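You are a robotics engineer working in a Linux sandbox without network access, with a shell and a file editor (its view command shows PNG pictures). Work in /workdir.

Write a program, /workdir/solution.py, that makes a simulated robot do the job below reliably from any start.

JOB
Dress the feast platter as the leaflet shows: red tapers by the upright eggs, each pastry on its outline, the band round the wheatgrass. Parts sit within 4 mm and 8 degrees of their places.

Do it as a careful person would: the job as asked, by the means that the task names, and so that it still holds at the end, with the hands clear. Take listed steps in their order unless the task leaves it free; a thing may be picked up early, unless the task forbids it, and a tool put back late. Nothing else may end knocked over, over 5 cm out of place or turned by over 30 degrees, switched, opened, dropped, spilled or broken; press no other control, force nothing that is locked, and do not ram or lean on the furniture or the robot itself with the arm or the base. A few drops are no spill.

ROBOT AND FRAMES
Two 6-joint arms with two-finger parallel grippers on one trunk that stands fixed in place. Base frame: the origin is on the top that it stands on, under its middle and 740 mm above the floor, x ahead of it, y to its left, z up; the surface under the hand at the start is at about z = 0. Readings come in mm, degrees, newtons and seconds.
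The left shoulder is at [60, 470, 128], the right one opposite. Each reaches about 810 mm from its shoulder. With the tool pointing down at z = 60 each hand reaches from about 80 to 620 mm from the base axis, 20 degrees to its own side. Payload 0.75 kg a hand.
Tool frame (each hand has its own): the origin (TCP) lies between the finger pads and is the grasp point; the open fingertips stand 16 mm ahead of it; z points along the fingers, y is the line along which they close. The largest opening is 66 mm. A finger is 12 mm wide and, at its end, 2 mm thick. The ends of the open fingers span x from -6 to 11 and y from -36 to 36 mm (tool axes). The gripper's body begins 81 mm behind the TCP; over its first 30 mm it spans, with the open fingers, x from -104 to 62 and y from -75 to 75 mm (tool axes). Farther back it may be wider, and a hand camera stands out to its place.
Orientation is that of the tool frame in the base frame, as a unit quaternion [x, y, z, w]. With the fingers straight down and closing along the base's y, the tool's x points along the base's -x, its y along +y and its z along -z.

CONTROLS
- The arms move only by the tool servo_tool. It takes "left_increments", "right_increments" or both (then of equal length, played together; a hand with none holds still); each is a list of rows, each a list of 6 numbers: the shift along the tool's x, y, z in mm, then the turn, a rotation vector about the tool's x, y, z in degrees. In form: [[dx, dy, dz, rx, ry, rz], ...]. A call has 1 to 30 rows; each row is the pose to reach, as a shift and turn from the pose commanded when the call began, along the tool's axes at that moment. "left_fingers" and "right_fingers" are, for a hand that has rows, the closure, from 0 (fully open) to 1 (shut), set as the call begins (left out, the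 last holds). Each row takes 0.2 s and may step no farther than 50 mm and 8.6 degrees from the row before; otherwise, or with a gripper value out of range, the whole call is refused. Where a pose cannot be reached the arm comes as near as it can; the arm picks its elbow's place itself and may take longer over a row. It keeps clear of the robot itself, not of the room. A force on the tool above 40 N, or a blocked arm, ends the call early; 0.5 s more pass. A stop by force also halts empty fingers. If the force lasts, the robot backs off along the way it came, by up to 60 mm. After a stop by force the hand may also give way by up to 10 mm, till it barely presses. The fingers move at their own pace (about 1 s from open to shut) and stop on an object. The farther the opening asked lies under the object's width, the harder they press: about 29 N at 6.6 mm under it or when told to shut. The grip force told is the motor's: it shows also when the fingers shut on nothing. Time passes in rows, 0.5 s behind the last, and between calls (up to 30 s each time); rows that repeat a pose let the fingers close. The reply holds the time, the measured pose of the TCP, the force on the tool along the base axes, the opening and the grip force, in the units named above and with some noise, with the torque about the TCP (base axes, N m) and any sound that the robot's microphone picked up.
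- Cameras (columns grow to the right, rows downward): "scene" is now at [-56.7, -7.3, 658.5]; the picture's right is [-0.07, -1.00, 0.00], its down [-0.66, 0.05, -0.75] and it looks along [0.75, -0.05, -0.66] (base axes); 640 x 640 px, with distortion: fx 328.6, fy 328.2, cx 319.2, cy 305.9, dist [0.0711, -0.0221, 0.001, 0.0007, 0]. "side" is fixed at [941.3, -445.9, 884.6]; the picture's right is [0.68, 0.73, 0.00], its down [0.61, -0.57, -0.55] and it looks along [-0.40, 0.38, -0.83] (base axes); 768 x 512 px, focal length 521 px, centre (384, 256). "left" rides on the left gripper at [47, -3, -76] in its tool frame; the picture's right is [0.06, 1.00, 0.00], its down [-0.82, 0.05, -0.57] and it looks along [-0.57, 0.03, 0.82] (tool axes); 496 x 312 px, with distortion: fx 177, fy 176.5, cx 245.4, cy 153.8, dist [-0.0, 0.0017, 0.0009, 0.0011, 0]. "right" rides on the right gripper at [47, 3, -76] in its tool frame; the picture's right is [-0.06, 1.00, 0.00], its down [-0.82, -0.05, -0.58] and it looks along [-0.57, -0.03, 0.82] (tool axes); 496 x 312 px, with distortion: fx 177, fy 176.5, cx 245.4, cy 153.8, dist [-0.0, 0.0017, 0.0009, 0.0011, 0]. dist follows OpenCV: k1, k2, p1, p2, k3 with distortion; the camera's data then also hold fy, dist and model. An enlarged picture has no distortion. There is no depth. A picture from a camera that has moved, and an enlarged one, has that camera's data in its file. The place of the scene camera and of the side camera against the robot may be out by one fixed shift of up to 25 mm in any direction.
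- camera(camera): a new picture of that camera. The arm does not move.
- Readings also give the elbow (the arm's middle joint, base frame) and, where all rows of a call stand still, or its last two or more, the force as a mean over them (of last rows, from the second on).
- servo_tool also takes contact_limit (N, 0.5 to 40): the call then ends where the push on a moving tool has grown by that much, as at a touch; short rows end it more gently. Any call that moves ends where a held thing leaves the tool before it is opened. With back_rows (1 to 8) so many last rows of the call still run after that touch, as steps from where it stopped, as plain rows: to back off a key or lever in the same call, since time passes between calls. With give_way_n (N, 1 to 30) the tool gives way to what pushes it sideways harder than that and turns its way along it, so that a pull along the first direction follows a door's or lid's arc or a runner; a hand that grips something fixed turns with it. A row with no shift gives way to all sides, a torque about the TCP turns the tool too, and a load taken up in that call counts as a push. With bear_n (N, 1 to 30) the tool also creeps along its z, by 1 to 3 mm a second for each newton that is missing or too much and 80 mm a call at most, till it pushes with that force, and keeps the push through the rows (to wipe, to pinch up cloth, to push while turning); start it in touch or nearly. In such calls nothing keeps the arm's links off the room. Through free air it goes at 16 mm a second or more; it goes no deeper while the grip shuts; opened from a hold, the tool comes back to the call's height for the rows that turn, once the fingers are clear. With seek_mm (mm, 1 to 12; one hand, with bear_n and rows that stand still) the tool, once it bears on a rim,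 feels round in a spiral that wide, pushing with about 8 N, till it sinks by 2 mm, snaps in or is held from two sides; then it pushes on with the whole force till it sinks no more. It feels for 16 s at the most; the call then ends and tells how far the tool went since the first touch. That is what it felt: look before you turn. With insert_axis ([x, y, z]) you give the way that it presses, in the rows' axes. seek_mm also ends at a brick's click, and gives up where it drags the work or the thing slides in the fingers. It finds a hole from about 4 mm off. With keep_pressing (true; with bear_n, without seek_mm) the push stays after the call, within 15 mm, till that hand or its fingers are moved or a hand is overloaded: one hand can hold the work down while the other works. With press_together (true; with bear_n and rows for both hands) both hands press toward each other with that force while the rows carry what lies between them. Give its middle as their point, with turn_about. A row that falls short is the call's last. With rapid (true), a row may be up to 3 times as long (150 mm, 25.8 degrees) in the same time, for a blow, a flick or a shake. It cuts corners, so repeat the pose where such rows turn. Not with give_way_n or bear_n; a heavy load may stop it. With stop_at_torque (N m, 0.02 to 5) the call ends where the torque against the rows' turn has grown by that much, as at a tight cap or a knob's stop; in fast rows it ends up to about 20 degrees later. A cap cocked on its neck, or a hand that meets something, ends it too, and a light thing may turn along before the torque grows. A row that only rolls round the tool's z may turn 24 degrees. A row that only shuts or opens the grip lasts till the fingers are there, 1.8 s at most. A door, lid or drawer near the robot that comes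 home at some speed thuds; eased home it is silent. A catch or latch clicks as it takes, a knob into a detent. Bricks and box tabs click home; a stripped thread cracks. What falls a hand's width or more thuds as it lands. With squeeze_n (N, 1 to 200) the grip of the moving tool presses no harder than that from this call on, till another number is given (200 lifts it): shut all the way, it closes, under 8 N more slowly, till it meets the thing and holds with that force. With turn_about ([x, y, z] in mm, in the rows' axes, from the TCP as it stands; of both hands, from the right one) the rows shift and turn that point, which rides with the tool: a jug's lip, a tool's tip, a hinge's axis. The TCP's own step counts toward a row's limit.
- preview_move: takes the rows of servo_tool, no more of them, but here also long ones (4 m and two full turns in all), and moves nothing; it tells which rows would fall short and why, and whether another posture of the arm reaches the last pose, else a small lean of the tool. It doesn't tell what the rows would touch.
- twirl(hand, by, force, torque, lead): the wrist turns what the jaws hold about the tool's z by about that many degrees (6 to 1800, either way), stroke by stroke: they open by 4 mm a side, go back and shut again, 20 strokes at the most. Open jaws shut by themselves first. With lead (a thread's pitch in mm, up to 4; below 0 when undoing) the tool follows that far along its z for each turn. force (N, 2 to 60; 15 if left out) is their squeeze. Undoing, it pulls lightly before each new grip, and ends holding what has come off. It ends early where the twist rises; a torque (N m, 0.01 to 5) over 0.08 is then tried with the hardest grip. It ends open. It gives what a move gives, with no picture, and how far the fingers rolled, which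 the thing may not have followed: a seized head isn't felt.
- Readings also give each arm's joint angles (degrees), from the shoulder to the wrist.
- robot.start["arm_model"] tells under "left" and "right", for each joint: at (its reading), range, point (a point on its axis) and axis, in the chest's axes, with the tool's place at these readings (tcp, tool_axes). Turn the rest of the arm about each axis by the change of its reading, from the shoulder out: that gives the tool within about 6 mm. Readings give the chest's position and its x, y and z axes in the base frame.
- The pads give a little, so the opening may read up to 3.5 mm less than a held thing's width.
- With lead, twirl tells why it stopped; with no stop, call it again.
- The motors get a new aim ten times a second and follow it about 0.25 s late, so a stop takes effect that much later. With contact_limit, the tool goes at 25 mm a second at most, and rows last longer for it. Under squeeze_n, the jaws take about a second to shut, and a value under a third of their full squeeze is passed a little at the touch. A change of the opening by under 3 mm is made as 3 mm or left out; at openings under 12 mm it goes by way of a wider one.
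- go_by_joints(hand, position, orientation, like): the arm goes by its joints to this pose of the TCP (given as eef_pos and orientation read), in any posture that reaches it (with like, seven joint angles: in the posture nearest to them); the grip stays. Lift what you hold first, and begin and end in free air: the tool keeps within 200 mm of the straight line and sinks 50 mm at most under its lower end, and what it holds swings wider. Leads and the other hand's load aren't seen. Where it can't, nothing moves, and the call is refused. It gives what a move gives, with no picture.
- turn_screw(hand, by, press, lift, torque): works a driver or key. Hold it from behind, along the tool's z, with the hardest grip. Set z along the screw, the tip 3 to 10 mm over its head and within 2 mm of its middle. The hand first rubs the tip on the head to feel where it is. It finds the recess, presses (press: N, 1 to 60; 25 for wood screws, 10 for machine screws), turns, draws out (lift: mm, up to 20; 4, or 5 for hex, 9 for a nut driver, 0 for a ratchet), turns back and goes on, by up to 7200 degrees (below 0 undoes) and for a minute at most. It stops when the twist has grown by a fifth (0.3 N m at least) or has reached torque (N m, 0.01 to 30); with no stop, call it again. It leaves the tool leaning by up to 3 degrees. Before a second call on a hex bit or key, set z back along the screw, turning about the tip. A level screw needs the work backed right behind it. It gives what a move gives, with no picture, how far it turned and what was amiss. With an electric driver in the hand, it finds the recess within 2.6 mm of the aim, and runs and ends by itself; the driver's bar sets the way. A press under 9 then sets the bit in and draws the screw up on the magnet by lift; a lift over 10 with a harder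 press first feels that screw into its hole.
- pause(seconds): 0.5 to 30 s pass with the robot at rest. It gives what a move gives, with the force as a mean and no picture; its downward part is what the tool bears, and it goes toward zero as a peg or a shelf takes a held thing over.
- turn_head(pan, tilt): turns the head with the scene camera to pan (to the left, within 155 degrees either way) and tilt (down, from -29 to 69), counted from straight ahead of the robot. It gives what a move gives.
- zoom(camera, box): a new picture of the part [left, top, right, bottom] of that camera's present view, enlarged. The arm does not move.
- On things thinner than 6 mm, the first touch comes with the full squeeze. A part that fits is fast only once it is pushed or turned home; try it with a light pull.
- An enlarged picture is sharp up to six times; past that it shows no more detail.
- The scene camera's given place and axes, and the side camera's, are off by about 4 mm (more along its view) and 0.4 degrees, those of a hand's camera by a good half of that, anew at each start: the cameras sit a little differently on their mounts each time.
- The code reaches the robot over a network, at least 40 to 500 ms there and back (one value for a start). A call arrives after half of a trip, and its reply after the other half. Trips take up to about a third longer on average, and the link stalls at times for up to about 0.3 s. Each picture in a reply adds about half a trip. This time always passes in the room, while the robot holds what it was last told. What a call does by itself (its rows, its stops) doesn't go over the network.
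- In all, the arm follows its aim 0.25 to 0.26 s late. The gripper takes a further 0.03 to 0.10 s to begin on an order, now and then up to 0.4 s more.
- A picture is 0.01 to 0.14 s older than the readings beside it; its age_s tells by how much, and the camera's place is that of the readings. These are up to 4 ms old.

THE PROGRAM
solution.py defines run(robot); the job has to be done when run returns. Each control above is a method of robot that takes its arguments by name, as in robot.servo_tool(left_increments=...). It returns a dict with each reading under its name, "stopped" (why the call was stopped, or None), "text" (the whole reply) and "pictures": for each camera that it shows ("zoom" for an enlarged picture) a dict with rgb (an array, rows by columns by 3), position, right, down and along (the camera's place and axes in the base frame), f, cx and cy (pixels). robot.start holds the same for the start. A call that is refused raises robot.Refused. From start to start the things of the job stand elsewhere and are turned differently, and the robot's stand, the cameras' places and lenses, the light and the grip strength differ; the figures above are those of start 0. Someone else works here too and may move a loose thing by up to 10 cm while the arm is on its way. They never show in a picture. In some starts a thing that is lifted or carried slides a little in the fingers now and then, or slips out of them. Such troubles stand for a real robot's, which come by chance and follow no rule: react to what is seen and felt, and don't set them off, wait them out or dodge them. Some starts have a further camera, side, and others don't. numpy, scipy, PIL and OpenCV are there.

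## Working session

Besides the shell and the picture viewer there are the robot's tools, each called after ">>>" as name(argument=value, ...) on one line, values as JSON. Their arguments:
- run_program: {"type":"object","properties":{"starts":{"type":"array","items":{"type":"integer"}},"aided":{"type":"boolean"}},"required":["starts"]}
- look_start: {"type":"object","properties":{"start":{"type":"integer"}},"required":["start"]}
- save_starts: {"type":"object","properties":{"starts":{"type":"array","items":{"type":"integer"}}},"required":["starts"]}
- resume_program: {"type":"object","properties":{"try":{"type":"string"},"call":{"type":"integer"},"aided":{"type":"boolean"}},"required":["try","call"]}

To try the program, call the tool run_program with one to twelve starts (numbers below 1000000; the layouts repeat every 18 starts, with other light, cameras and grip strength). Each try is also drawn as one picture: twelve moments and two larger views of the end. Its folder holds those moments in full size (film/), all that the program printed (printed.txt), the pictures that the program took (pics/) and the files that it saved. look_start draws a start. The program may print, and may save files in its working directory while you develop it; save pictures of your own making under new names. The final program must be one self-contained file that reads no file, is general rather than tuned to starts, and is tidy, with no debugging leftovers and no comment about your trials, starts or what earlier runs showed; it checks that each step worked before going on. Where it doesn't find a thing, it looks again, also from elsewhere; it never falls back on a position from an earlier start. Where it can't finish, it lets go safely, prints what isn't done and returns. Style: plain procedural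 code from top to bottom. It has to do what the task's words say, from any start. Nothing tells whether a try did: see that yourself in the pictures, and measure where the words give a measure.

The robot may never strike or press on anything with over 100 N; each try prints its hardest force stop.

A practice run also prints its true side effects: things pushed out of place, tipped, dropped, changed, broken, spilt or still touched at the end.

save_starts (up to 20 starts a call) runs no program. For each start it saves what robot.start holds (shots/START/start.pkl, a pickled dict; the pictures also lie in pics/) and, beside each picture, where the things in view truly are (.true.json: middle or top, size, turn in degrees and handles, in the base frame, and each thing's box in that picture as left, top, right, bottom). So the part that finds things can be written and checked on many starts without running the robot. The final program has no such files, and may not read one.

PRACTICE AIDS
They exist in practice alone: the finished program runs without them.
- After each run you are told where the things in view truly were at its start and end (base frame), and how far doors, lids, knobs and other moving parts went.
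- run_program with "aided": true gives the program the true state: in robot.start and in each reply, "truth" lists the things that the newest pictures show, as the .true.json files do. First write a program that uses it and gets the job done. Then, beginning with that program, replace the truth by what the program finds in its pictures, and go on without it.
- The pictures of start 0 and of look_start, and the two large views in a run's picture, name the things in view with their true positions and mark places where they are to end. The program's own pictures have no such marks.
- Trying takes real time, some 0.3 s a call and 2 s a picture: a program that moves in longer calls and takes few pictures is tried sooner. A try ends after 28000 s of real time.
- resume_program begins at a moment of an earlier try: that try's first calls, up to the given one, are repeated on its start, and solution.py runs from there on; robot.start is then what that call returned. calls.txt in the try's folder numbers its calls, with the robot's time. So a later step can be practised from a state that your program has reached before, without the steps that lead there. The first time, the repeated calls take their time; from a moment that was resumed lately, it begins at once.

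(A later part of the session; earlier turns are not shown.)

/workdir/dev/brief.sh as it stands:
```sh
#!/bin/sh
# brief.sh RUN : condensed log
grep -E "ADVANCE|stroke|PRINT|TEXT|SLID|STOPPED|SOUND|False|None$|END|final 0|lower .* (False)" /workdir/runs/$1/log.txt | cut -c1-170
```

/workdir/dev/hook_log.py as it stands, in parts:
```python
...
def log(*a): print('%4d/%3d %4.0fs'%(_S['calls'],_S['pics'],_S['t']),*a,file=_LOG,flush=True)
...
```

>>> run_program(starts=[0,2,4,5,6,7,8,9,10,11,12,13], aided=true)

```text
start 0: the program ran to its end; ended at 1863 s after 1079 calls; force stops 0; side effects: none; picture: runs/016_start0/film.png
truly, at the start (base frame, mm): copper feast platter middle [522.0, -47.0, 13.0], turned 89.0 degrees; wheatgrass pot middle [493.0, -388.0, 59.0], turned -92.0 degrees; red band middle [529.0, -301.0, 19.0], turned 31.0 degrees; red taper middle [385.0, -435.0, 55.0], turned 90.0 degrees; red taper middle [385.0, -285.0, 55.0], turned 90.0 degrees; red taper middle [438.0, -360.0, 55.0], turned 90.0 degrees; yellow taper middle [385.0, -360.0, 55.0], turned 90.0 degrees; yellow taper middle [438.0, -435.0, 55.0], turned 90.0 degrees; yellow taper middle [438.0, -285.0, 55.0], turned 90.0 degrees; feast egg middle [664.0, -440.0, 27.0], turned 16.0 degrees; feast egg middle [697.0, -354.0, 19.0], turned -104.0 degrees; feast egg middle [665.0, -264.0, 27.0], turned -50.0 degrees; saffron pakhlava middle [393.0, 205.0, 24.0], turned -179.0 degrees; saffron pakhlava middle [392.0, 280.0, 24.0], turned -179.0 degrees; saffron pakhlava middle [390.0, 355.0, 24.0], turned -179.0 degrees; saffron pakhlava middle [490.0, 207.0, 24.0], turned -179.0 degrees
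truly, at the end (base frame, mm): copper feast platter middle [529.0, -44.0, 13.0], turned 85.0 degrees; wheatgrass pot middle [530.0, -44.0, 54.0], turned -150.0 degrees; red band middle [529.0, -44.0, 50.0], turned -43.0 degrees; red taper middle [557.0, -102.0, 50.0], turned -3.0 degrees; red taper middle [566.0, 9.0, 50.0], turned -125.0 degrees; red taper middle [466.0, -39.0, 50.0], turned -72.0 degrees; yellow taper middle [493.0, -97.0, 50.0], turned 37.0 degrees; yellow taper middle [501.0, 14.0, 50.0], turned 79.0 degrees; yellow taper middle [593.0, -50.0, 50.0], turned 75.0 degrees; feast egg middle [408.0, -34.0, 32.0], turned 55.0 degrees; feast egg middle [584.0, -563.0, 24.0], turned -81.0 degrees; feast egg middle [599.0, 56.0, 32.0], turned -95.0 degrees; saffron pakhlava middle [420.0, -98.0, 19.0], turned -155.0 degrees; saffron pakhlava middle [640.0, 8.0, 19.0], turned 25.0 degrees; saffron pakhlava middle [427.0, 26.0, 19.0], turned -34.0 degrees; saffron pakhlava middle [520.0, -166.0, 19.0], turned -94.0 degrees
Trouble: no egg was found
Trouble: no egg was found
Trouble: no egg was found
Trouble: no egg was found
Trouble: no egg was found
Trouble: no egg was found
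Trouble: no egg was found
Trouble: no egg was found
Trouble: the egg is no longer where it was
Trouble: the egg is no longer where it was
Trouble: the egg is no longer where it was
Trouble: the egg is no longer where it was
Trouble: the egg is no longer where it was
Trouble: no way was found to move the shekerbura
Trouble: no way was found to move the shekerbura
Not done: a egg is not in its place.

start 2: the program ran to its end; ended at 1832 s after 932 calls; force stops 0; side effects: none; picture: runs/016_start2/film.png
truly, at the start (base frame, mm): copper feast platter middle [520.0, -40.0, 13.0], turned 90.0 degrees; wheatgrass pot middle [693.0, -345.0, 49.0], turned -51.0 degrees; red band middle [522.0, -264.0, 19.0], turned -67.0 degrees; red taper middle [385.0, -435.0, 55.0], turned 90.0 degrees; red taper middle [385.0, -285.0, 55.0], turned 90.0 degrees; red taper middle [438.0, -360.0, 55.0], turned 90.0 degrees; yellow taper middle [385.0, -360.0, 55.0], turned 90.0 degrees; yellow taper middle [438.0, -435.0, 55.0], turned 90.0 degrees; yellow taper middle [438.0, -285.0, 55.0], turned 90.0 degrees; feast egg middle [600.0, -438.0, 39.0], turned 90.0 degrees; feast egg middle [600.0, -360.0, 39.0], turned 90.0 degrees; feast egg middle [709.0, -260.0, 19.0], turned 87.0 degrees; saffron pakhlava middle [400.0, 205.0, 24.0], turned 180.0 degrees; saffron pakhlava middle [400.0, 280.0, 24.0], turned 180.0 degrees; saffron pakhlava middle [400.0, 355.0, 24.0], turned 180.0 degrees; saffron pakhlava middle [523.0, 175.0, 24.0], turned -90.0 degrees
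truly, at the end (base frame, mm): copper feast platter middle [524.0, -33.0, 13.0], turned 87.0 degrees; wheatgrass pot middle [524.0, -34.0, 54.0], turned 40.0 degrees; red band middle [524.0, -34.0, 50.0], turned -139.0 degrees; red taper middle [560.0, 20.0, 50.0], turned 87.0 degrees; red taper middle [554.0, -91.0, 50.0], turned -14.0 degrees; red taper middle [460.0, -30.0, 50.0], turned 151.0 degrees; yellow taper middle [495.0, 23.0, 50.0], turned -34.0 degrees; yellow taper middle [489.0, -87.0, 50.0], turned 144.0 degrees; yellow taper middle [588.0, -37.0, 50.0], turned 67.0 degrees; feast egg middle [591.0, 69.0, 32.0], turned 147.0 degrees; feast egg middle [580.0, -142.0, 34.0], turned -131.0 degrees; feast egg middle [403.0, -27.0, 34.0], turned -163.0 degrees; saffron pakhlava middle [531.0, 89.0, 19.0], turned -95.0 degrees; saffron pakhlava middle [518.0, -155.0, 19.0], turned 87.0 degrees; saffron pakhlava middle [422.0, 33.0, 19.0], turned -33.0 degrees; saffron pakhlava middle [627.0, -100.0, 19.0], turned 146.0 degrees
Trouble: the red taper is no longer where it was
Trouble: no way was found to move the pakhlava
Trouble: no way was found to move the pakhlava
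Trouble: a move was stopped: stopped in row 5 (left hand): the held thing left the tool; the commanded pose is now the measured one
Trouble: the pakhlava is not in the hand
Trouble: turning the platter was stopped: stopped in row 23 (right hand): the held thing left the tool; the commanded pose is now the measured one
Trouble: a move was stopped: stopped in row 6 (left hand): the held thing left the tool; the commanded pose is now the measured one
The platter is dressed.

start 4: the program ran to its end; ended at 1905 s after 921 calls; force stops 0; side effects: none; picture: runs/016_start4/film.png
truly, at the start (base frame, mm): copper feast platter middle [520.0, -40.0, 13.0], turned 90.0 degrees; wheatgrass pot middle [523.0, -438.0, 59.0], turned -168.0 degrees; red band middle [523.0, -267.0, 19.0], turned -53.0 degrees; red taper middle [385.0, -435.0, 55.0], turned 90.0 degrees; red taper middle [385.0, -285.0, 55.0], turned 90.0 degrees; red taper middle [438.0, -360.0, 55.0], turned 90.0 degrees; yellow taper middle [385.0, -360.0, 55.0], turned 90.0 degrees; yellow taper middle [438.0, -435.0, 55.0], turned 90.0 degrees; yellow taper middle [438.0, -285.0, 55.0], turned 90.0 degrees; feast egg middle [683.0, -382.0, 27.0], turned -21.0 degrees; feast egg middle [556.0, -354.0, 37.0], turned -93.0 degrees; feast egg middle [674.0, -296.0, 27.0], turned 137.0 degrees; saffron pakhlava middle [386.0, 262.0, 24.0], turned 29.0 degrees; saffron pakhlava middle [694.0, 187.0, 14.0], turned -155.0 degrees; saffron pakhlava middle [400.0, 355.0, 24.0], turned 180.0 degrees; saffron pakhlava middle [497.0, 205.0, 24.0], turned 180.0 degrees
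truly, at the end (base frame, mm): copper feast platter middle [523.0, -43.0, 13.0], turned 91.0 degrees; wheatgrass pot middle [523.0, -43.0, 54.0], turned 148.0 degrees; red band middle [522.0, -44.0, 50.0], turned -110.0 degrees; red taper middle [458.0, -44.0, 50.0], turned 3.0 degrees; red taper middle [556.0, -99.0, 50.0], turned -2.0 degrees; red taper middle [554.0, 13.0, 50.0], turned 49.0 degrees; yellow taper middle [492.0, -100.0, 50.0], turned 23.0 degrees; yellow taper middle [587.0, -42.0, 50.0], turned -13.0 degrees; yellow taper middle [490.0, 12.0, 50.0], turned -109.0 degrees; feast egg middle [401.0, -45.0, 34.0], turned -66.0 degrees; feast egg middle [582.0, 63.0, 34.0], turned 12.0 degrees; feast egg middle [586.0, -148.0, 32.0], turned -89.0 degrees; saffron pakhlava middle [521.0, 79.0, 19.0], turned 90.0 degrees; saffron pakhlava middle [416.0, 16.0, 19.0], turned 151.0 degrees; saffron pakhlava middle [525.0, -166.0, 19.0], turned -89.0 degrees; saffron pakhlava middle [628.0, 19.0, 19.0], turned 31.0 degrees
Trouble: no way was found to move the shekerbura
Trouble: no way was found to move the shekerbura
Trouble: turning the platter was stopped: stopped in row 19 (right hand): the held thing left the tool; the commanded pose is now the measured one
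The platter is dressed.

start 5: the program ran to its end; ended at 1559 s after 885 calls; force stops 0; side effects: none; picture: runs/016_start5/film.png
truly, at the start (base frame, mm): copper feast platter middle [501.0, -34.0, 13.0], turned 90.0 degrees; wheatgrass pot middle [500.0, -441.0, 59.0], turned 25.0 degrees; red band middle [530.0, -309.0, 19.0], turned -33.0 degrees; red taper middle [385.0, -435.0, 55.0], turned 90.0 degrees; red taper middle [385.0, -285.0, 55.0], turned 90.0 degrees; red taper middle [438.0, -360.0, 55.0], turned 90.0 degrees; yellow taper middle [385.0, -360.0, 55.0], turned 90.0 degrees; yellow taper middle [438.0, -435.0, 55.0], turned 90.0 degrees; yellow taper middle [438.0, -285.0, 55.0], turned 90.0 degrees; feast egg middle [600.0, -438.0, 39.0], turned 90.0 degrees; feast egg middle [712.0, -367.0, 19.0], turned 94.0 degrees; feast egg middle [642.0, -259.0, 37.0], turned 127.0 degrees; saffron pakhlava middle [400.0, 205.0, 24.0], turned 180.0 degrees; saffron pakhlava middle [400.0, 280.0, 24.0], turned 180.0 degrees; saffron pakhlava middle [491.0, 356.0, 24.0], turned -104.0 degrees; saffron pakhlava middle [494.0, 180.0, 24.0], turned -163.0 degrees
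truly, at the end (base frame, mm): copper feast platter middle [506.0, -36.0, 13.0], turned 92.0 degrees; wheatgrass pot middle [506.0, -36.0, 54.0], turned -5.0 degrees; red band middle [507.0, -36.0, 50.0], turned -94.0 degrees; red taper middle [540.0, -91.0, 50.0], turned 10.0 degrees; red taper middle [442.0, -39.0, 50.0], turned 121.0 degrees; red taper middle [536.0, 21.0, 50.0], turned -115.0 degrees; yellow taper middle [570.0, -34.0, 50.0], turned 109.0 degrees; yellow taper middle [472.0, 18.0, 50.0], turned 74.0 degrees; yellow taper middle [476.0, -93.0, 50.0], turned 70.0 degrees; feast egg middle [384.0, -40.0, 32.0], turned 2.0 degrees; feast egg middle [571.0, -139.0, 34.0], turned 105.0 degrees; feast egg middle [563.0, 72.0, 32.0], turned 92.0 degrees; saffron pakhlava middle [610.0, 29.0, 19.0], turned -149.0 degrees; saffron pakhlava middle [513.0, -158.0, 19.0], turned 92.0 degrees; saffron pakhlava middle [501.0, 86.0, 19.0], turned -88.0 degrees; saffron pakhlava middle [398.0, 22.0, 19.0], turned 152.0 degrees
Trouble: turning the platter was stopped: stopped in row 21 (right hand): the held thing left the tool; the commanded pose is now the measured one
Trouble: turning the platter was stopped: stopped in row 6 (left hand): the held thing left the tool; the commanded pose is now the measured one
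Trouble: no way was found to move the shekerbura
Trouble: no way was found to move the shekerbura
Trouble: turning the platter was stopped: stopped in row 6 (right hand): the held thing left the tool; the commanded pose is now the measured one
Trouble: no way was found to move the shekerbura
Trouble: no way was found to move the shekerbura
Trouble: turning the platter was stopped: stopped in row 19 (right hand): the held thing left the tool; the commanded pose is now the measured one
The platter is dressed.

start 6: the program ran to its end; ended at 3738 s after 2277 calls; force stops 0; side effects: none; picture: runs/016_start6/film.png
truly, at the start (base frame, mm): copper feast platter middle [520.0, -40.0, 13.0], turned 90.0 degrees; wheatgrass pot middle [505.0, -374.0, 59.0], turned -168.0 degrees; red band middle [528.0, -272.0, 19.0], turned 20.0 degrees; red taper middle [385.0, -435.0, 55.0], turned 90.0 degrees; red taper middle [385.0, -285.0, 55.0], turned 90.0 degrees; red taper middle [438.0, -360.0, 55.0], turned 90.0 degrees; yellow taper middle [385.0, -360.0, 55.0], turned 90.0 degrees; yellow taper middle [438.0, -435.0, 55.0], turned 90.0 degrees; yellow taper middle [438.0, -285.0, 55.0], turned 90.0 degrees; feast egg middle [696.0, -427.0, 27.0], turned 162.0 degrees; feast egg middle [600.0, -360.0, 39.0], turned 90.0 degrees; feast egg middle [693.0, -326.0, 27.0], turned 56.0 degrees; saffron pakhlava middle [406.0, 174.0, 24.0], turned -29.0 degrees; saffron pakhlava middle [400.0, 280.0, 24.0], turned -180.0 degrees; saffron pakhlava middle [400.0, 355.0, 24.0], turned -180.0 degrees; saffron pakhlava middle [556.0, 178.0, 24.0], turned -150.0 degrees
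truly, at the end (base frame, mm): copper feast platter middle [522.0, -36.0, 13.0], turned 173.0 degrees; wheatgrass pot middle [522.0, -36.0, 54.0], turned -123.0 degrees; red band middle [523.0, -37.0, 50.0], turned -2.0 degrees; red taper middle [582.0, -11.0, 50.0], turned 74.0 degrees; red taper middle [514.0, -100.0, 50.0], turned -162.0 degrees; red taper middle [471.0, 3.0, 50.0], turned 161.0 degrees; yellow taper middle [463.0, -61.0, 50.0], turned 118.0 degrees; yellow taper middle [531.0, 27.0, 50.0], turned -142.0 degrees; yellow taper middle [573.0, -75.0, 50.0], turned 94.0 degrees; feast egg middle [506.0, -157.0, 32.0], turned -98.0 degrees; feast egg middle [635.0, 11.0, 32.0], turned -67.0 degrees; feast egg middle [426.0, 38.0, 34.0], turned 65.0 degrees; saffron pakhlava middle [406.0, 174.0, 24.0], turned -29.0 degrees; saffron pakhlava middle [414.0, 260.0, 24.0], turned -180.0 degrees; saffron pakhlava middle [399.0, 374.0, 24.0], turned 84.0 degrees; saffron pakhlava middle [556.0, 178.0, 24.0], turned -150.0 degrees
Trouble: turning the platter was stopped: stopped in row 18 (right hand): the held thing left the tool; the commanded pose is now the measured one
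Trouble: something is in the way of the yellow taper
Trouble: the pakhlava is not in the hand
Trouble: a move was stopped: stopped in row 3 (left hand): the held thing left the tool; the commanded pose is now the measured one
Not done: a pakhlava is not in its place; a pakhlava is not in its place; a pakhlava is not in its place; a pakhlava is not in its place; a pakhlava is not in its place; a shekerbura is not in its place; a shekerbura is not in its place; a shekerbura is not in its place; the platter is not turned back.

start 7: the program ran to its end; ended at 1640 s after 911 calls; force stops 0; side effects: none; picture: runs/016_start7/film.png
truly, at the start (base frame, mm): copper feast platter middle [475.0, 15.0, 13.0], turned 93.0 degrees; wheatgrass pot middle [465.0, -365.0, 59.0], turned 90.0 degrees; red band middle [451.0, -227.0, 19.0], turned -61.0 degrees; red taper middle [335.0, -385.0, 55.0], turned 90.0 degrees; red taper middle [335.0, -235.0, 55.0], turned 90.0 degrees; red taper middle [388.0, -310.0, 55.0], turned 90.0 degrees; yellow taper middle [335.0, -310.0, 55.0], turned 90.0 degrees; yellow taper middle [388.0, -385.0, 55.0], turned 90.0 degrees; yellow taper middle [388.0, -235.0, 55.0], turned 90.0 degrees; feast egg middle [636.0, -354.0, 27.0], turned -178.0 degrees; feast egg middle [550.0, -310.0, 40.0], turned 90.0 degrees; feast egg middle [645.0, -211.0, 19.0], turned 53.0 degrees; saffron pakhlava middle [341.0, 243.0, 24.0], turned -7.0 degrees; saffron pakhlava middle [405.0, 323.0, 24.0], turned 162.0 degrees; saffron pakhlava middle [367.0, 413.0, 24.0], turned -70.0 degrees; saffron pakhlava middle [447.0, 255.0, 24.0], turned 180.0 degrees
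truly, at the end (base frame, mm): copper feast platter middle [479.0, 13.0, 13.0], turned 96.0 degrees; wheatgrass pot middle [479.0, 13.0, 54.0], turned 15.0 degrees; red band middle [479.0, 12.0, 50.0], turned -106.0 degrees; red taper middle [335.0, -385.0, 55.0], turned 90.0 degrees; red taper middle [335.0, -235.0, 55.0], turned 90.0 degrees; red taper middle [416.0, 6.0, 50.0], turned -72.0 degrees; yellow taper middle [335.0, -310.0, 55.0], turned 90.0 degrees; yellow taper middle [388.0, -385.0, 55.0], turned 90.0 degrees; yellow taper middle [453.0, -45.0, 50.0], turned 21.0 degrees; feast egg middle [551.0, -85.0, 34.0], turned -157.0 degrees; feast egg middle [358.0, 0.0, 33.0], turned 121.0 degrees; feast egg middle [645.0, -211.0, 19.0], turned 53.0 degrees; saffron pakhlava middle [577.0, 85.0, 19.0], turned -144.0 degrees; saffron pakhlava middle [405.0, 323.0, 24.0], turned 162.0 degrees; saffron pakhlava middle [367.0, 413.0, 24.0], turned -70.0 degrees; saffron pakhlava middle [447.0, 255.0, 24.0], turned 180.0 degrees
Trouble: the yellow taper is no longer where it was
Trouble: the fingers missed the yellow taper
Trouble: the fingers missed the yellow taper
Trouble: the pot is no longer where it was
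Trouble: the yellow taper is no longer where it was
Trouble: the yellow taper is no longer where it was
Trouble: the yellow taper is no longer where it was
Trouble: the yellow taper is no longer where it was
Trouble: the yellow taper is no longer where it was
Trouble: the yellow taper is no longer where it was
Trouble: the yellow taper is no longer where it was
Trouble: the yellow taper is no longer where it was
Trouble: the yellow taper is no longer where it was
Trouble: the yellow taper is no longer where it was
Trouble: the yellow taper is no longer where it was
Trouble: the yellow taper is no longer where it was
Trouble: the yellow taper is no longer where it was
Trouble: the yellow taper is no longer where it was
Trouble: the yellow taper is no longer where it was
Trouble: the yellow taper is no longer where it was
Trouble: the yellow taper is no longer where it was
Trouble: the yellow taper is no longer where it was
Trouble: the yellow taper is no longer where it was
Trouble: the yellow taper is no longer where it was
Trouble: the yellow taper is no longer where it was
Trouble: the yellow taper is no longer where it was
Trouble: the yellow taper is no longer where it was
Trouble: the yellow taper is no longer where it was
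Trouble: the yellow taper is no longer where it was
Trouble: the yellow taper is no longer where it was
Trouble: the yellow taper is no longer where it was
Trouble: the yellow taper is no longer where it was
Trouble: the yellow taper is no longer where it was
Trouble: the yellow taper is no longer where it was
Trouble: the yellow taper is no longer where it was
Trouble: the yellow taper is no longer where it was
Trouble: the yellow taper is no longer where it was
Trouble: the yellow taper is no longer where it was
Trouble: the yellow taper is no longer where it was
Not done: a red taper is not in its place; a red taper is not in its place; a yellow taper is not in its place; a yellow taper is not in its place; a egg is not in its place; a pakhlava is not in its place; a pakhlava is not in its place; a pakhlava is not in its place; a pakhlava is not in its place; a shekerbura is not in its place.

start 8: the program ran to its end; ended at 1497 s after 802 calls; force stops 0; side effects: none; picture: runs/016_start8/film.png
truly, at the start (base frame, mm): copper feast platter middle [520.0, -40.0, 13.0], turned 90.0 degrees; wheatgrass pot middle [494.0, -447.0, 59.0], turned 72.0 degrees; red band middle [529.0, -293.0, 19.0], turned 126.0 degrees; red taper middle [385.0, -435.0, 55.0], turned 90.0 degrees; red taper middle [385.0, -285.0, 55.0], turned 90.0 degrees; red taper middle [438.0, -360.0, 55.0], turned 90.0 degrees; yellow taper middle [385.0, -360.0, 55.0], turned 90.0 degrees; yellow taper middle [438.0, -435.0, 55.0], turned 90.0 degrees; yellow taper middle [438.0, -285.0, 55.0], turned 90.0 degrees; feast egg middle [564.0, -413.0, 37.0], turned 82.0 degrees; feast egg middle [664.0, -386.0, 27.0], turned -27.0 degrees; feast egg middle [668.0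, -253.0, 27.0], turned -116.0 degrees; saffron pakhlava middle [385.0, 194.0, 24.0], turned 116.0 degrees; saffron pakhlava middle [401.0, 285.0, 24.0], turned -25.0 degrees; saffron pakhlava middle [389.0, 365.0, 24.0], turned 180.0 degrees; saffron pakhlava middle [473.0, 198.0, 24.0], turned 75.0 degrees
truly, at the end (base frame, mm): copper feast platter middle [530.0, -36.0, 13.0], turned 86.0 degrees; wheatgrass pot middle [530.0, -36.0, 54.0], turned 21.0 degrees; red band middle [529.0, -36.0, 50.0], turned 57.0 degrees; red taper middle [466.0, -31.0, 50.0], turned -67.0 degrees; red taper middle [557.0, -94.0, 50.0], turned -4.0 degrees; red taper middle [566.0, 16.0, 50.0], turned 70.0 degrees; yellow taper middle [594.0, -41.0, 50.0], turned 51.0 degrees; yellow taper middle [502.0, 22.0, 50.0], turned 63.0 degrees; yellow taper middle [493.0, -89.0, 50.0], turned 28.0 degrees; feast egg middle [582.0, -146.0, 32.0], turned -154.0 degrees; feast egg middle [599.0, 64.0, 34.0], turned 45.0 degrees; feast egg middle [408.0, -27.0, 34.0], turned -108.0 degrees; saffron pakhlava middle [639.0, 17.0, 19.0], turned 26.0 degrees; saffron pakhlava middle [519.0, -159.0, 19.0], turned -94.0 degrees; saffron pakhlava middle [429.0, 33.0, 19.0], turned 146.0 degrees; saffron pakhlava middle [631.0, -106.0, 19.0], turned -35.0 degrees
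The platter is dressed.

start 9: the program ran to its end; ended at 1814 s after 1068 calls; force stops 0; side effects: none; picture: runs/016_start9/film.png
truly, at the start (base frame, mm): copper feast platter middle [508.0, -43.0, 13.0], turned 90.0 degrees; wheatgrass pot middle [507.0, -386.0, 59.0], turned 4.0 degrees; red band middle [545.0, -270.0, 19.0], turned -74.0 degrees; red taper middle [385.0, -435.0, 55.0], turned 90.0 degrees; red taper middle [385.0, -285.0, 55.0], turned 90.0 degrees; red taper middle [438.0, -360.0, 55.0], turned 90.0 degrees; yellow taper middle [385.0, -360.0, 55.0], turned 90.0 degrees; yellow taper middle [438.0, -435.0, 55.0], turned 90.0 degrees; yellow taper middle [438.0, -285.0, 55.0], turned 90.0 degrees; feast egg middle [600.0, -438.0, 39.0], turned 90.0 degrees; feast egg middle [680.0, -391.0, 27.0], turned -179.0 degrees; feast egg middle [706.0, -313.0, 19.0], turned -130.0 degrees; saffron pakhlava middle [414.0, 217.0, 24.0], turned 169.0 degrees; saffron pakhlava middle [400.0, 280.0, 24.0], turned 180.0 degrees; saffron pakhlava middle [653.0, 178.0, 21.0], turned 84.0 degrees; saffron pakhlava middle [497.0, 205.0, 24.0], turned 180.0 degrees
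truly, at the end (base frame, mm): copper feast platter middle [507.0, -42.0, 13.0], turned 90.0 degrees; wheatgrass pot middle [507.0, -42.0, 54.0], turned -19.0 degrees; red band middle [507.0, -42.0, 50.0], turned 0.0 degrees; red taper middle [385.0, -435.0, 55.0], turned 90.0 degrees; red taper middle [443.0, -43.0, 50.0], turned -120.0 degrees; red taper middle [540.0, -97.0, 50.0], turned 16.0 degrees; yellow taper middle [385.0, -360.0, 55.0], turned 90.0 degrees; yellow taper middle [438.0, -435.0, 55.0], turned 90.0 degrees; yellow taper middle [438.0, -285.0, 55.0], turned 90.0 degrees; feast egg middle [385.0, -43.0, 32.0], turned 60.0 degrees; feast egg middle [569.0, -147.0, 32.0], turned -30.0 degrees; feast egg middle [706.0, -313.0, 19.0], turned -130.0 degrees; saffron pakhlava middle [401.0, 18.0, 19.0], turned 151.0 degrees; saffron pakhlava middle [400.0, 280.0, 24.0], turned 180.0 degrees; saffron pakhlava middle [653.0, 178.0, 21.0], turned 84.0 degrees; saffron pakhlava middle [505.0, 81.0, 19.0], turned -88.0 degrees
Trouble: the pakhlava is no longer where it was
Trouble: the pakhlava is no longer where it was
Trouble: the pakhlava is no longer where it was
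Trouble: the pakhlava is no longer where it was
Trouble: the pakhlava is no longer where it was
Trouble: the pakhlava is no longer where it was
Trouble: the pakhlava is no longer where it was
Trouble: the pakhlava is no longer where it was
Trouble: the pakhlava is no longer where it was
Trouble: the pakhlava is no longer where it was
Trouble: the pakhlava is no longer where it was
Trouble: the pakhlava is no longer where it was
Trouble: the pakhlava is no longer where it was
Trouble: the pakhlava is no longer where it was
Trouble: the pakhlava is no longer where it was
Trouble: the pakhlava is no longer where it was
Trouble: the pakhlava is no longer where it was
Trouble: the pakhlava is no longer where it was
Trouble: the pakhlava is no longer where it was
Trouble: the pakhlava is no longer where it was
Trouble: the pakhlava is no longer where it was
Trouble: the pakhlava is no longer where it was
Trouble: the pakhlava is no longer where it was
Trouble: the pakhlava is no longer where it was
Trouble: the pakhlava is no longer where it was
Trouble: the pakhlava is no longer where it was
Trouble: the pakhlava is no longer where it was
Trouble: the pakhlava is no longer where it was
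Trouble: the pakhlava is no longer where it was
Trouble: the pakhlava is no longer where it was
Trouble: the pakhlava is no longer where it was
Trouble: the pakhlava is no longer where it was
Trouble: the pakhlava is no longer where it was
Trouble: the pakhlava is no longer where it was
Trouble: the pakhlava is no longer where it was
Trouble: the pakhlava is no longer where it was
Trouble: the pakhlava is no longer where it was
Trouble: the pakhlava is no longer where it was
Trouble: the pakhlava is no longer where it was
Trouble: the pakhlava is no longer where it was
Trouble: the shekerbura slipped out
Not done: a red taper is not in its place; a yellow taper is not in its place; a yellow taper is not in its place; a yellow taper is not in its place; a egg is not in its place; a pakhlava is not in its place; a pakhlava is not in its place; a pakhlava is not in its place; a pakhlava is not in its place; a shekerbura is not in its place; a shekerbura is not in its place.

start 10: the program ran to its end; ended at 1882 s after 1078 calls; force stops 0; side effects: none; picture: runs/016_start10/film.png
truly, at the start (base frame, mm): copper feast platter middle [499.0, -35.0, 13.0], turned 90.0 degrees; wheatgrass pot middle [498.0, -441.0, 59.0], turned 138.0 degrees; red band middle [515.0, -305.0, 19.0], turned 90.0 degrees; red taper middle [385.0, -435.0, 55.0], turned 90.0 degrees; red taper middle [385.0, -285.0, 55.0], turned 90.0 degrees; red taper middle [438.0, -360.0, 55.0], turned 90.0 degrees; yellow taper middle [385.0, -360.0, 55.0], turned 90.0 degrees; yellow taper middle [438.0, -435.0, 55.0], turned 90.0 degrees; yellow taper middle [438.0, -285.0, 55.0], turned 90.0 degrees; feast egg middle [688.0, -388.0, 27.0], turned 177.0 degrees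; feast egg middle [600.0, -360.0, 39.0], turned 90.0 degrees; feast egg middle [600.0, -282.0, 39.0], turned 90.0 degrees; saffron pakhlava middle [417.0, 202.0, 24.0], turned 33.0 degrees; saffron pakhlava middle [428.0, 273.0, 24.0], turned -177.0 degrees; saffron pakhlava middle [424.0, 348.0, 24.0], turned -177.0 degrees; saffron pakhlava middle [528.0, 203.0, 24.0], turned -177.0 degrees
truly, at the end (base frame, mm): copper feast platter middle [502.0, -36.0, 13.0], turned 88.0 degrees; wheatgrass pot middle [501.0, -35.0, 54.0], turned 85.0 degrees; red band middle [502.0, -35.0, 50.0], turned 7.0 degrees; red taper middle [536.0, 19.0, 50.0], turned -111.0 degrees; red taper middle [438.0, -33.0, 50.0], turned -85.0 degrees; red taper middle [532.0, -92.0, 50.0], turned -5.0 degrees; yellow taper middle [472.0, 22.0, 50.0], turned 73.0 degrees; yellow taper middle [565.0, -38.0, 50.0], turned 15.0 degrees; yellow taper middle [467.0, -90.0, 50.0], turned 6.0 degrees; feast egg middle [558.0, -144.0, 32.0], turned -2.0 degrees; feast egg middle [380.0, -30.0, 32.0], turned -2.0 degrees; feast egg middle [567.0, 67.0, 34.0], turned 164.0 degrees; saffron pakhlava middle [604.0, -101.0, 19.0], turned -32.0 degrees; saffron pakhlava middle [398.0, 31.0, 19.0], turned 149.0 degrees; saffron pakhlava middle [394.0, -93.0, 19.0], turned 27.0 degrees; saffron pakhlava middle [506.0, 88.0, 19.0], turned -93.0 degrees
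Trouble: the pakhlava could not be lined up
Trouble: a move was stopped: stopped in row 3 (left hand): the held thing left the tool; the commanded pose is now the measured one
Trouble: a move was stopped: stopped in row 6 (left hand): the held thing left the tool; the commanded pose is now the measured one
Trouble: a move was stopped: stopped in row 4 (left hand): the held thing left the tool; the commanded pose is now the measured one
Trouble: a move was stopped: stopped in row 4 (left hand): the held thing left the tool; the commanded pose is now the measured one
Trouble: turning the platter was stopped: stopped in row 6 (right hand): the held thing left the tool; the commanded pose is now the measured one
Trouble: turning the platter was stopped: stopped in row 6 (right hand): the held thing left the tool; the commanded pose is now the measured one
Trouble: the pakhlava slipped out
Trouble: no way was found to move the shekerbura
Trouble: no way was found to move the shekerbura
Trouble: no way was found to move the shekerbura
Trouble: no way was found to move the shekerbura
Trouble: no way was found to move the shekerbura
Trouble: no way was found to move the shekerbura
Trouble: no way was found to move the shekerbura
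Trouble: no way was found to move the shekerbura
Not done: a pakhlava is not in its place; a shekerbura is not in its place.

start 11: the program ran to its end; ended at 2022 s after 1128 calls; force stops 0; side effects: feast egg1 broken; picture: runs/016_start11/film.png
truly, at the start (base frame, mm): copper feast platter middle [530.0, 14.0, 13.0], turned -89.0 degrees; wheatgrass pot middle [677.0, -384.0, 49.0], turned 172.0 degrees; red band middle [497.0, -215.0, 19.0], turned -32.0 degrees; red taper middle [385.0, -385.0, 55.0], turned 90.0 degrees; red taper middle [385.0, -235.0, 55.0], turned 90.0 degrees; red taper middle [438.0, -310.0, 55.0], turned 90.0 degrees; yellow taper middle [385.0, -310.0, 55.0], turned 90.0 degrees; yellow taper middle [438.0, -385.0, 55.0], turned 90.0 degrees; yellow taper middle [438.0, -235.0, 55.0], turned 90.0 degrees; feast egg middle [600.0, -388.0, 40.0], turned 90.0 degrees; feast egg middle [684.0, -307.0, 19.0], turned -70.0 degrees; feast egg middle [712.0, -219.0, 19.0], turned 50.0 degrees; saffron pakhlava middle [400.0, 255.0, 24.0], turned 180.0 degrees; saffron pakhlava middle [400.0, 330.0, 24.0], turned 180.0 degrees; saffron pakhlava middle [400.0, 405.0, 24.0], turned 180.0 degrees; saffron pakhlava middle [505.0, 281.0, 24.0], turned 88.0 degrees
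truly, at the end (base frame, mm): copper feast platter middle [536.0, 12.0, 13.0], turned -93.0 degrees; wheatgrass pot middle [536.0, 12.0, 54.0], turned -114.0 degrees; red band middle [537.0, 12.0, 50.0], turned -92.0 degrees; red taper middle [501.0, -41.0, 50.0], turned -5.0 degrees; red taper middle [508.0, 69.0, 50.0], turned -109.0 degrees; red taper middle [600.0, 8.0, 50.0], turned -143.0 degrees; yellow taper middle [472.0, 16.0, 50.0], turned -73.0 degrees; yellow taper middle [565.0, -45.0, 50.0], turned 10.0 degrees; yellow taper middle [571.0, 65.0, 50.0], turned -136.0 degrees; feast egg middle [481.0, 121.0, 32.0], turned -33.0 degrees; feast egg middle [10100.0, -832.0, -60720.0], turned -150.0 degrees; feast egg middle [469.0, -90.0, 34.0], turned -80.0 degrees; saffron pakhlava middle [529.0, -109.0, 19.0], turned 86.0 degrees; saffron pakhlava middle [646.0, 66.0, 19.0], turned 26.0 degrees; saffron pakhlava middle [433.0, 79.0, 19.0], turned -34.0 degrees; saffron pakhlava middle [426.0, -43.0, 19.0], turned -153.0 degrees
Trouble: turning the platter was stopped: stopped in row 25 (left hand): the held thing left the tool; the commanded pose is now the measured one
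Trouble: turning the platter was stopped: stopped in row 25 (left hand): the held thing left the tool; the commanded pose is now the measured one
Trouble: the red taper is no longer where it was
Trouble: no egg was found
Trouble: no egg was found
Trouble: no egg was found
Trouble: no egg was found
Trouble: no egg was found
Trouble: no egg was found
Trouble: no egg was found
Trouble: no way was found to move the shekerbura
Trouble: no way was found to move the shekerbura
Not done: a egg is not in its place.

start 12: the program ran to its end; ended at 1937 s after 1033 calls; force stops 0; side effects: none; picture: runs/016_start12/film.png
truly, at the start (base frame, mm): copper feast platter middle [539.0, -42.0, 13.0], turned 89.0 degrees; wheatgrass pot middle [501.0, -433.0, 59.0], turned -149.0 degrees; red band middle [523.0, -271.0, 19.0], turned 23.0 degrees; red taper middle [385.0, -435.0, 55.0], turned 90.0 degrees; red taper middle [385.0, -285.0, 55.0], turned 90.0 degrees; red taper middle [438.0, -360.0, 55.0], turned 90.0 degrees; yellow taper middle [385.0, -360.0, 55.0], turned 90.0 degrees; yellow taper middle [438.0, -435.0, 55.0], turned 90.0 degrees; yellow taper middle [438.0, -285.0, 55.0], turned 90.0 degrees; feast egg middle [600.0, -438.0, 39.0], turned 90.0 degrees; feast egg middle [706.0, -403.0, 19.0], turned -88.0 degrees; feast egg middle [676.0, -328.0, 27.0], turned -145.0 degrees; saffron pakhlava middle [407.0, 189.0, 24.0], turned -94.0 degrees; saffron pakhlava middle [387.0, 287.0, 24.0], turned 178.0 degrees; saffron pakhlava middle [389.0, 362.0, 24.0], turned 178.0 degrees; saffron pakhlava middle [481.0, 209.0, 24.0], turned 178.0 degrees
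truly, at the end (base frame, mm): copper feast platter middle [543.0, -45.0, 13.0], turned 91.0 degrees; wheatgrass pot middle [542.0, -45.0, 54.0], turned -153.0 degrees; red band middle [542.0, -45.0, 50.0], turned -63.0 degrees; red taper middle [574.0, 11.0, 50.0], turned -141.0 degrees; red taper middle [576.0, -100.0, 50.0], turned -18.0 degrees; red taper middle [478.0, -46.0, 50.0], turned -2.0 degrees; yellow taper middle [510.0, 10.0, 50.0], turned -127.0 degrees; yellow taper middle [607.0, -44.0, 50.0], turned -43.0 degrees; yellow taper middle [511.0, -101.0, 50.0], turned 11.0 degrees; feast egg middle [602.0, 62.0, 34.0], turned -13.0 degrees; feast egg middle [421.0, -47.0, 32.0], turned -149.0 degrees; feast egg middle [605.0, -149.0, 32.0], turned 1.0 degrees; saffron pakhlava middle [650.0, -105.0, 19.0], turned 152.0 degrees; saffron pakhlava middle [437.0, 15.0, 19.0], turned 152.0 degrees; saffron pakhlava middle [544.0, -167.0, 19.0], turned -88.0 degrees; saffron pakhlava middle [649.0, 18.0, 19.0], turned -148.0 degrees
Trouble: the fingers missed the band
Trouble: turning the platter was stopped: stopped in row 5 (right hand): the held thing left the tool; the commanded pose is now the measured one
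Trouble: turning the platter was stopped: stopped in row 6 (left hand): the held thing left the tool; the commanded pose is now the measured one
Trouble: turning the platter was stopped: stopped in row 7 (left hand): the held thing left the tool; the commanded pose is now the measured one
Trouble: the shekerbura is not in the hand
The platter is dressed.

start 13: the program ran to its end; ended at 1428 s after 807 calls; force stops 0; side effects: none; picture: runs/016_start13/film.png
truly, at the start (base frame, mm): copper feast platter middle [546.0, -31.0, 13.0], turned 89.0 degrees; wheatgrass pot middle [490.0, -446.0, 59.0], turned 9.0 degrees; red band middle [515.0, -305.0, 19.0], turned 90.0 degrees; red taper middle [385.0, -435.0, 55.0], turned 90.0 degrees; red taper middle [385.0, -285.0, 55.0], turned 90.0 degrees; red taper middle [438.0, -360.0, 55.0], turned 90.0 degrees; yellow taper middle [385.0, -360.0, 55.0], turned 90.0 degrees; yellow taper middle [438.0, -435.0, 55.0], turned 90.0 degrees; yellow taper middle [438.0, -285.0, 55.0], turned 90.0 degrees; feast egg middle [682.0, -421.0, 27.0], turned -99.0 degrees; feast egg middle [692.0, -345.0, 27.0], turned 4.0 degrees; feast egg middle [667.0, -260.0, 27.0], turned -49.0 degrees; saffron pakhlava middle [387.0, 201.0, 24.0], turned -179.0 degrees; saffron pakhlava middle [386.0, 276.0, 24.0], turned -179.0 degrees; saffron pakhlava middle [385.0, 351.0, 24.0], turned -179.0 degrees; saffron pakhlava middle [487.0, 237.0, 24.0], turned -96.0 degrees
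truly, at the end (base frame, mm): copper feast platter middle [547.0, -26.0, 13.0], turned 88.0 degrees; wheatgrass pot middle [546.0, -27.0, 54.0], turned -77.0 degrees; red band middle [546.0, -27.0, 50.0], turned 20.0 degrees; red taper middle [483.0, -24.0, 50.0], turned -70.0 degrees; red taper middle [577.0, -83.0, 50.0], turned -31.0 degrees; red taper middle [581.0, 28.0, 50.0], turned 131.0 degrees; yellow taper middle [611.0, -29.0, 50.0], turned 50.0 degrees; yellow taper middle [513.0, -81.0, 50.0], turned 21.0 degrees; yellow taper middle [516.0, 31.0, 50.0], turned -35.0 degrees; feast egg middle [604.0, -134.0, 34.0], turned 15.0 degrees; feast egg middle [425.0, -22.0, 33.0], turned 63.0 degrees; feast egg middle [611.0, 77.0, 32.0], turned 118.0 degrees; saffron pakhlava middle [438.0, -84.0, 19.0], turned 27.0 degrees; saffron pakhlava middle [655.0, 31.0, 19.0], turned -151.0 degrees; saffron pakhlava middle [444.0, 39.0, 19.0], turned -32.0 degrees; saffron pakhlava middle [551.0, 96.0, 19.0], turned -91.0 degrees
Trouble: the shekerbura is no longer where it was
The platter is dressed.
```

```bash
cd /workdir; grep END runs/016_*/log.txt
```

```text
runs/016_start0/log.txt:1079/472 1862s END wall 2420 {'servo_tool': 1621, 'go_by_joints': 33, 'zoom': 504}
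runs/016_start10/log.txt:1078/380 1882s END wall 2297 {'servo_tool': 1759, 'go_by_joints': 26, 'zoom': 362}
runs/016_start11/log.txt:1128/463 2014s END wall 2532 {'servo_tool': 1778, 'go_by_joints': 27, 'zoom': 492}
runs/016_start12/log.txt:1033/351 1937s END wall 2396 {'servo_tool': 1882, 'go_by_joints': 11, 'zoom': 362}
runs/016_start13/log.txt: 807/305 1427s END wall 1804 {'servo_tool': 1403, 'go_by_joints': 3, 'zoom': 288}
runs/016_start2/log.txt: 932/328 1831s END wall 2202 {'servo_tool': 1692, 'go_by_joints': 10, 'zoom': 363}
runs/016_start4/log.txt: 921/318 1904s END wall 2311 {'servo_tool': 1827, 'go_by_joints': 5, 'zoom': 348}
runs/016_start5/log.txt: 885/322 1559s END wall 1947 {'servo_tool': 1508, 'go_by_joints': 9, 'zoom': 284}
runs/016_start6/log.txt:2277/1010 3737s END wall 4282 {'servo_tool': 3025, 'go_by_joints': 11, 'zoom': 1011}
runs/016_start7/log.txt: 911/422 1636s END wall 1779 {'servo_tool': 1204, 'go_by_joints': 70, 'zoom': 410}
runs/016_start8/log.txt: 802/298 1496s END wall 1876 {'servo_tool': 1446, 'go_by_joints': 2, 'zoom': 302}
runs/016_start9/log.txt:1068/482 1809s END wall 2203 {'servo_tool': 1527, 'go_by_joints': 60, 'zoom': 427}
```

```bash
cd /workdir && cat > dev/seg.sh <<'E'
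#!/bin/sh
# seg.sh RUN FROM TO : log lines between two call numbers
awk -v a=$2 -v b=$3 '$1+0>=a && $1+0<=b' /workdir/runs/$1/log.txt | sed -E 's/(survey missing [^|]*)\|.*(.{70})$/\1|..\2/; s/ +/ /g; s/; the commanded pose is now the measured one//' | cut -c1-${4:-190}
E
chmod +x dev/seg.sh; dev/brief.sh 016_start0 | grep -n -E "egg" | head -20; dev/brief.sh 016_start11 | grep -E "egg|PRINT" | head -20
```

```text
12: 300/127  540s ADVANCE ('egg',)
13: 323/137  577s ADVANCE ('egg',)
14: 352/147  626s ADVANCE ('egg',)
17: 374/153  683s ADVANCE ('egg',)
18: 374/153  683s  plan egg [ 665.1 -355.7   26.1] ('lean 22 19 open 66 61 final 0', [[0.8, 0.3, 1.7, 2.5], [0.0, 0.0, 0.0, 0.0]])
19: 376/154  689s  plan egg [ 666.3 -357.    26.5] ('lean 22 19 open 66 61 final 0', [[0.5, 0.3, 1.7, 2.5], [0.0, 0.0, 0.0, 0.0]])
20: 386/156  704s  plan egg [ 667.3 -359.3   71.3] ('lean 22 19 open None 61 final 0', [[0.0, 0.3, 2.6, 2.0], [0.0, 0.0, 0.0, 0.0]])
21: 407/163  730s ADVANCE ('egg',)
28: 516/207  919s ADVANCE ('egg',)
29: 516/207  919s PRINT Trouble: no egg was found
30: 527/216  932s ADVANCE ('egg',)
31: 527/216  932s PRINT Trouble: no egg was found
32: 538/225  944s ADVANCE ('egg',)
33: 538/225  944s PRINT Trouble: no egg was found
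34: 549/234  955s ADVANCE ('egg',)
35: 549/234  955s PRINT Trouble: no egg was found
36: 560/243  967s ADVANCE ('egg',)
37: 560/243  967s PRINT Trouble: no egg was found
38: 571/252  979s ADVANCE ('egg',)
39: 571/252  979s PRINT Trouble: no egg was found
 199/ 86  391s PRINT Trouble: turning the platter was stopped: stopped in row 25 (left hand): the held thing left the tool; the commanded pose is now the measured one
 354/135  658s ADVANCE ('egg',)
 384/146  703s ADVANCE ('egg',)
 403/151  746s ADVANCE ('egg',)
 403/151  746s  plan egg [ 666.7 -309.1   26. ] ('lean 23 19 open 66 61 final 0', [[1.0, 0.3, 1.7, 2.5], [0.0, 0.0, 0.0, 0.0]])
 405/152  752s  plan egg [ 668.3 -310.4   26.9] ('lean 25 24 open 66 61 final 0', [[0.6, 0.5, 1.7, 2.5], [0.0, 0.0, 0.0, 0.0]])
 413/154  765s  plan egg [ 670.5 -310.1   67.9] ('lean 24 23 open None 61 final 0', [[0.0, 0.4, 2.1, 2.5], [0.0, 0.0, 0.0, 0.0]])
 435/162  792s ADVANCE ('egg',)
 465/172  840s ADVANCE ('egg',)
 487/176  899s PRINT Trouble: turning the platter was stopped: stopped in row 25 (left hand): the held thing left the tool; the commanded pose is now the measured one
 498/180  919s ADVANCE ('egg',)
 498/180  919s  plan egg [ 694.1 -215.1   26.2] ('lean 35 34 open 66 55 final 0', [[3.1, 1.2, 2.1, 3.2], [0.0, 0.0, 0.0, 0.0]])
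 501/181  930s  plan egg [ 695.7 -216.9   26.7] ('lean 34 34 open 66 55 final 0', [[2.1, 1.2, 2.1, 3.2], [0.0, 0.0, 0.0, 0.0]])
 509/183  943s  plan egg [ 694.8 -215.8   66.7] ('lean 33 34 open None 61 final 0', [[0.0, 1.5, 2.2, 3.0], [0.0, 0.0, 0.0, 0.0]])
 524/190  965s ADVANCE ('egg',)
 621/222 1130s PRINT Trouble: the red taper is no longer where it was
 772/276 1430s ADVANCE ('egg',)
 772/276 1430s PRINT Trouble: no egg was found
 783/285 1442s ADVANCE ('egg',)
 783/285 1442s PRINT Trouble: no egg was found
```

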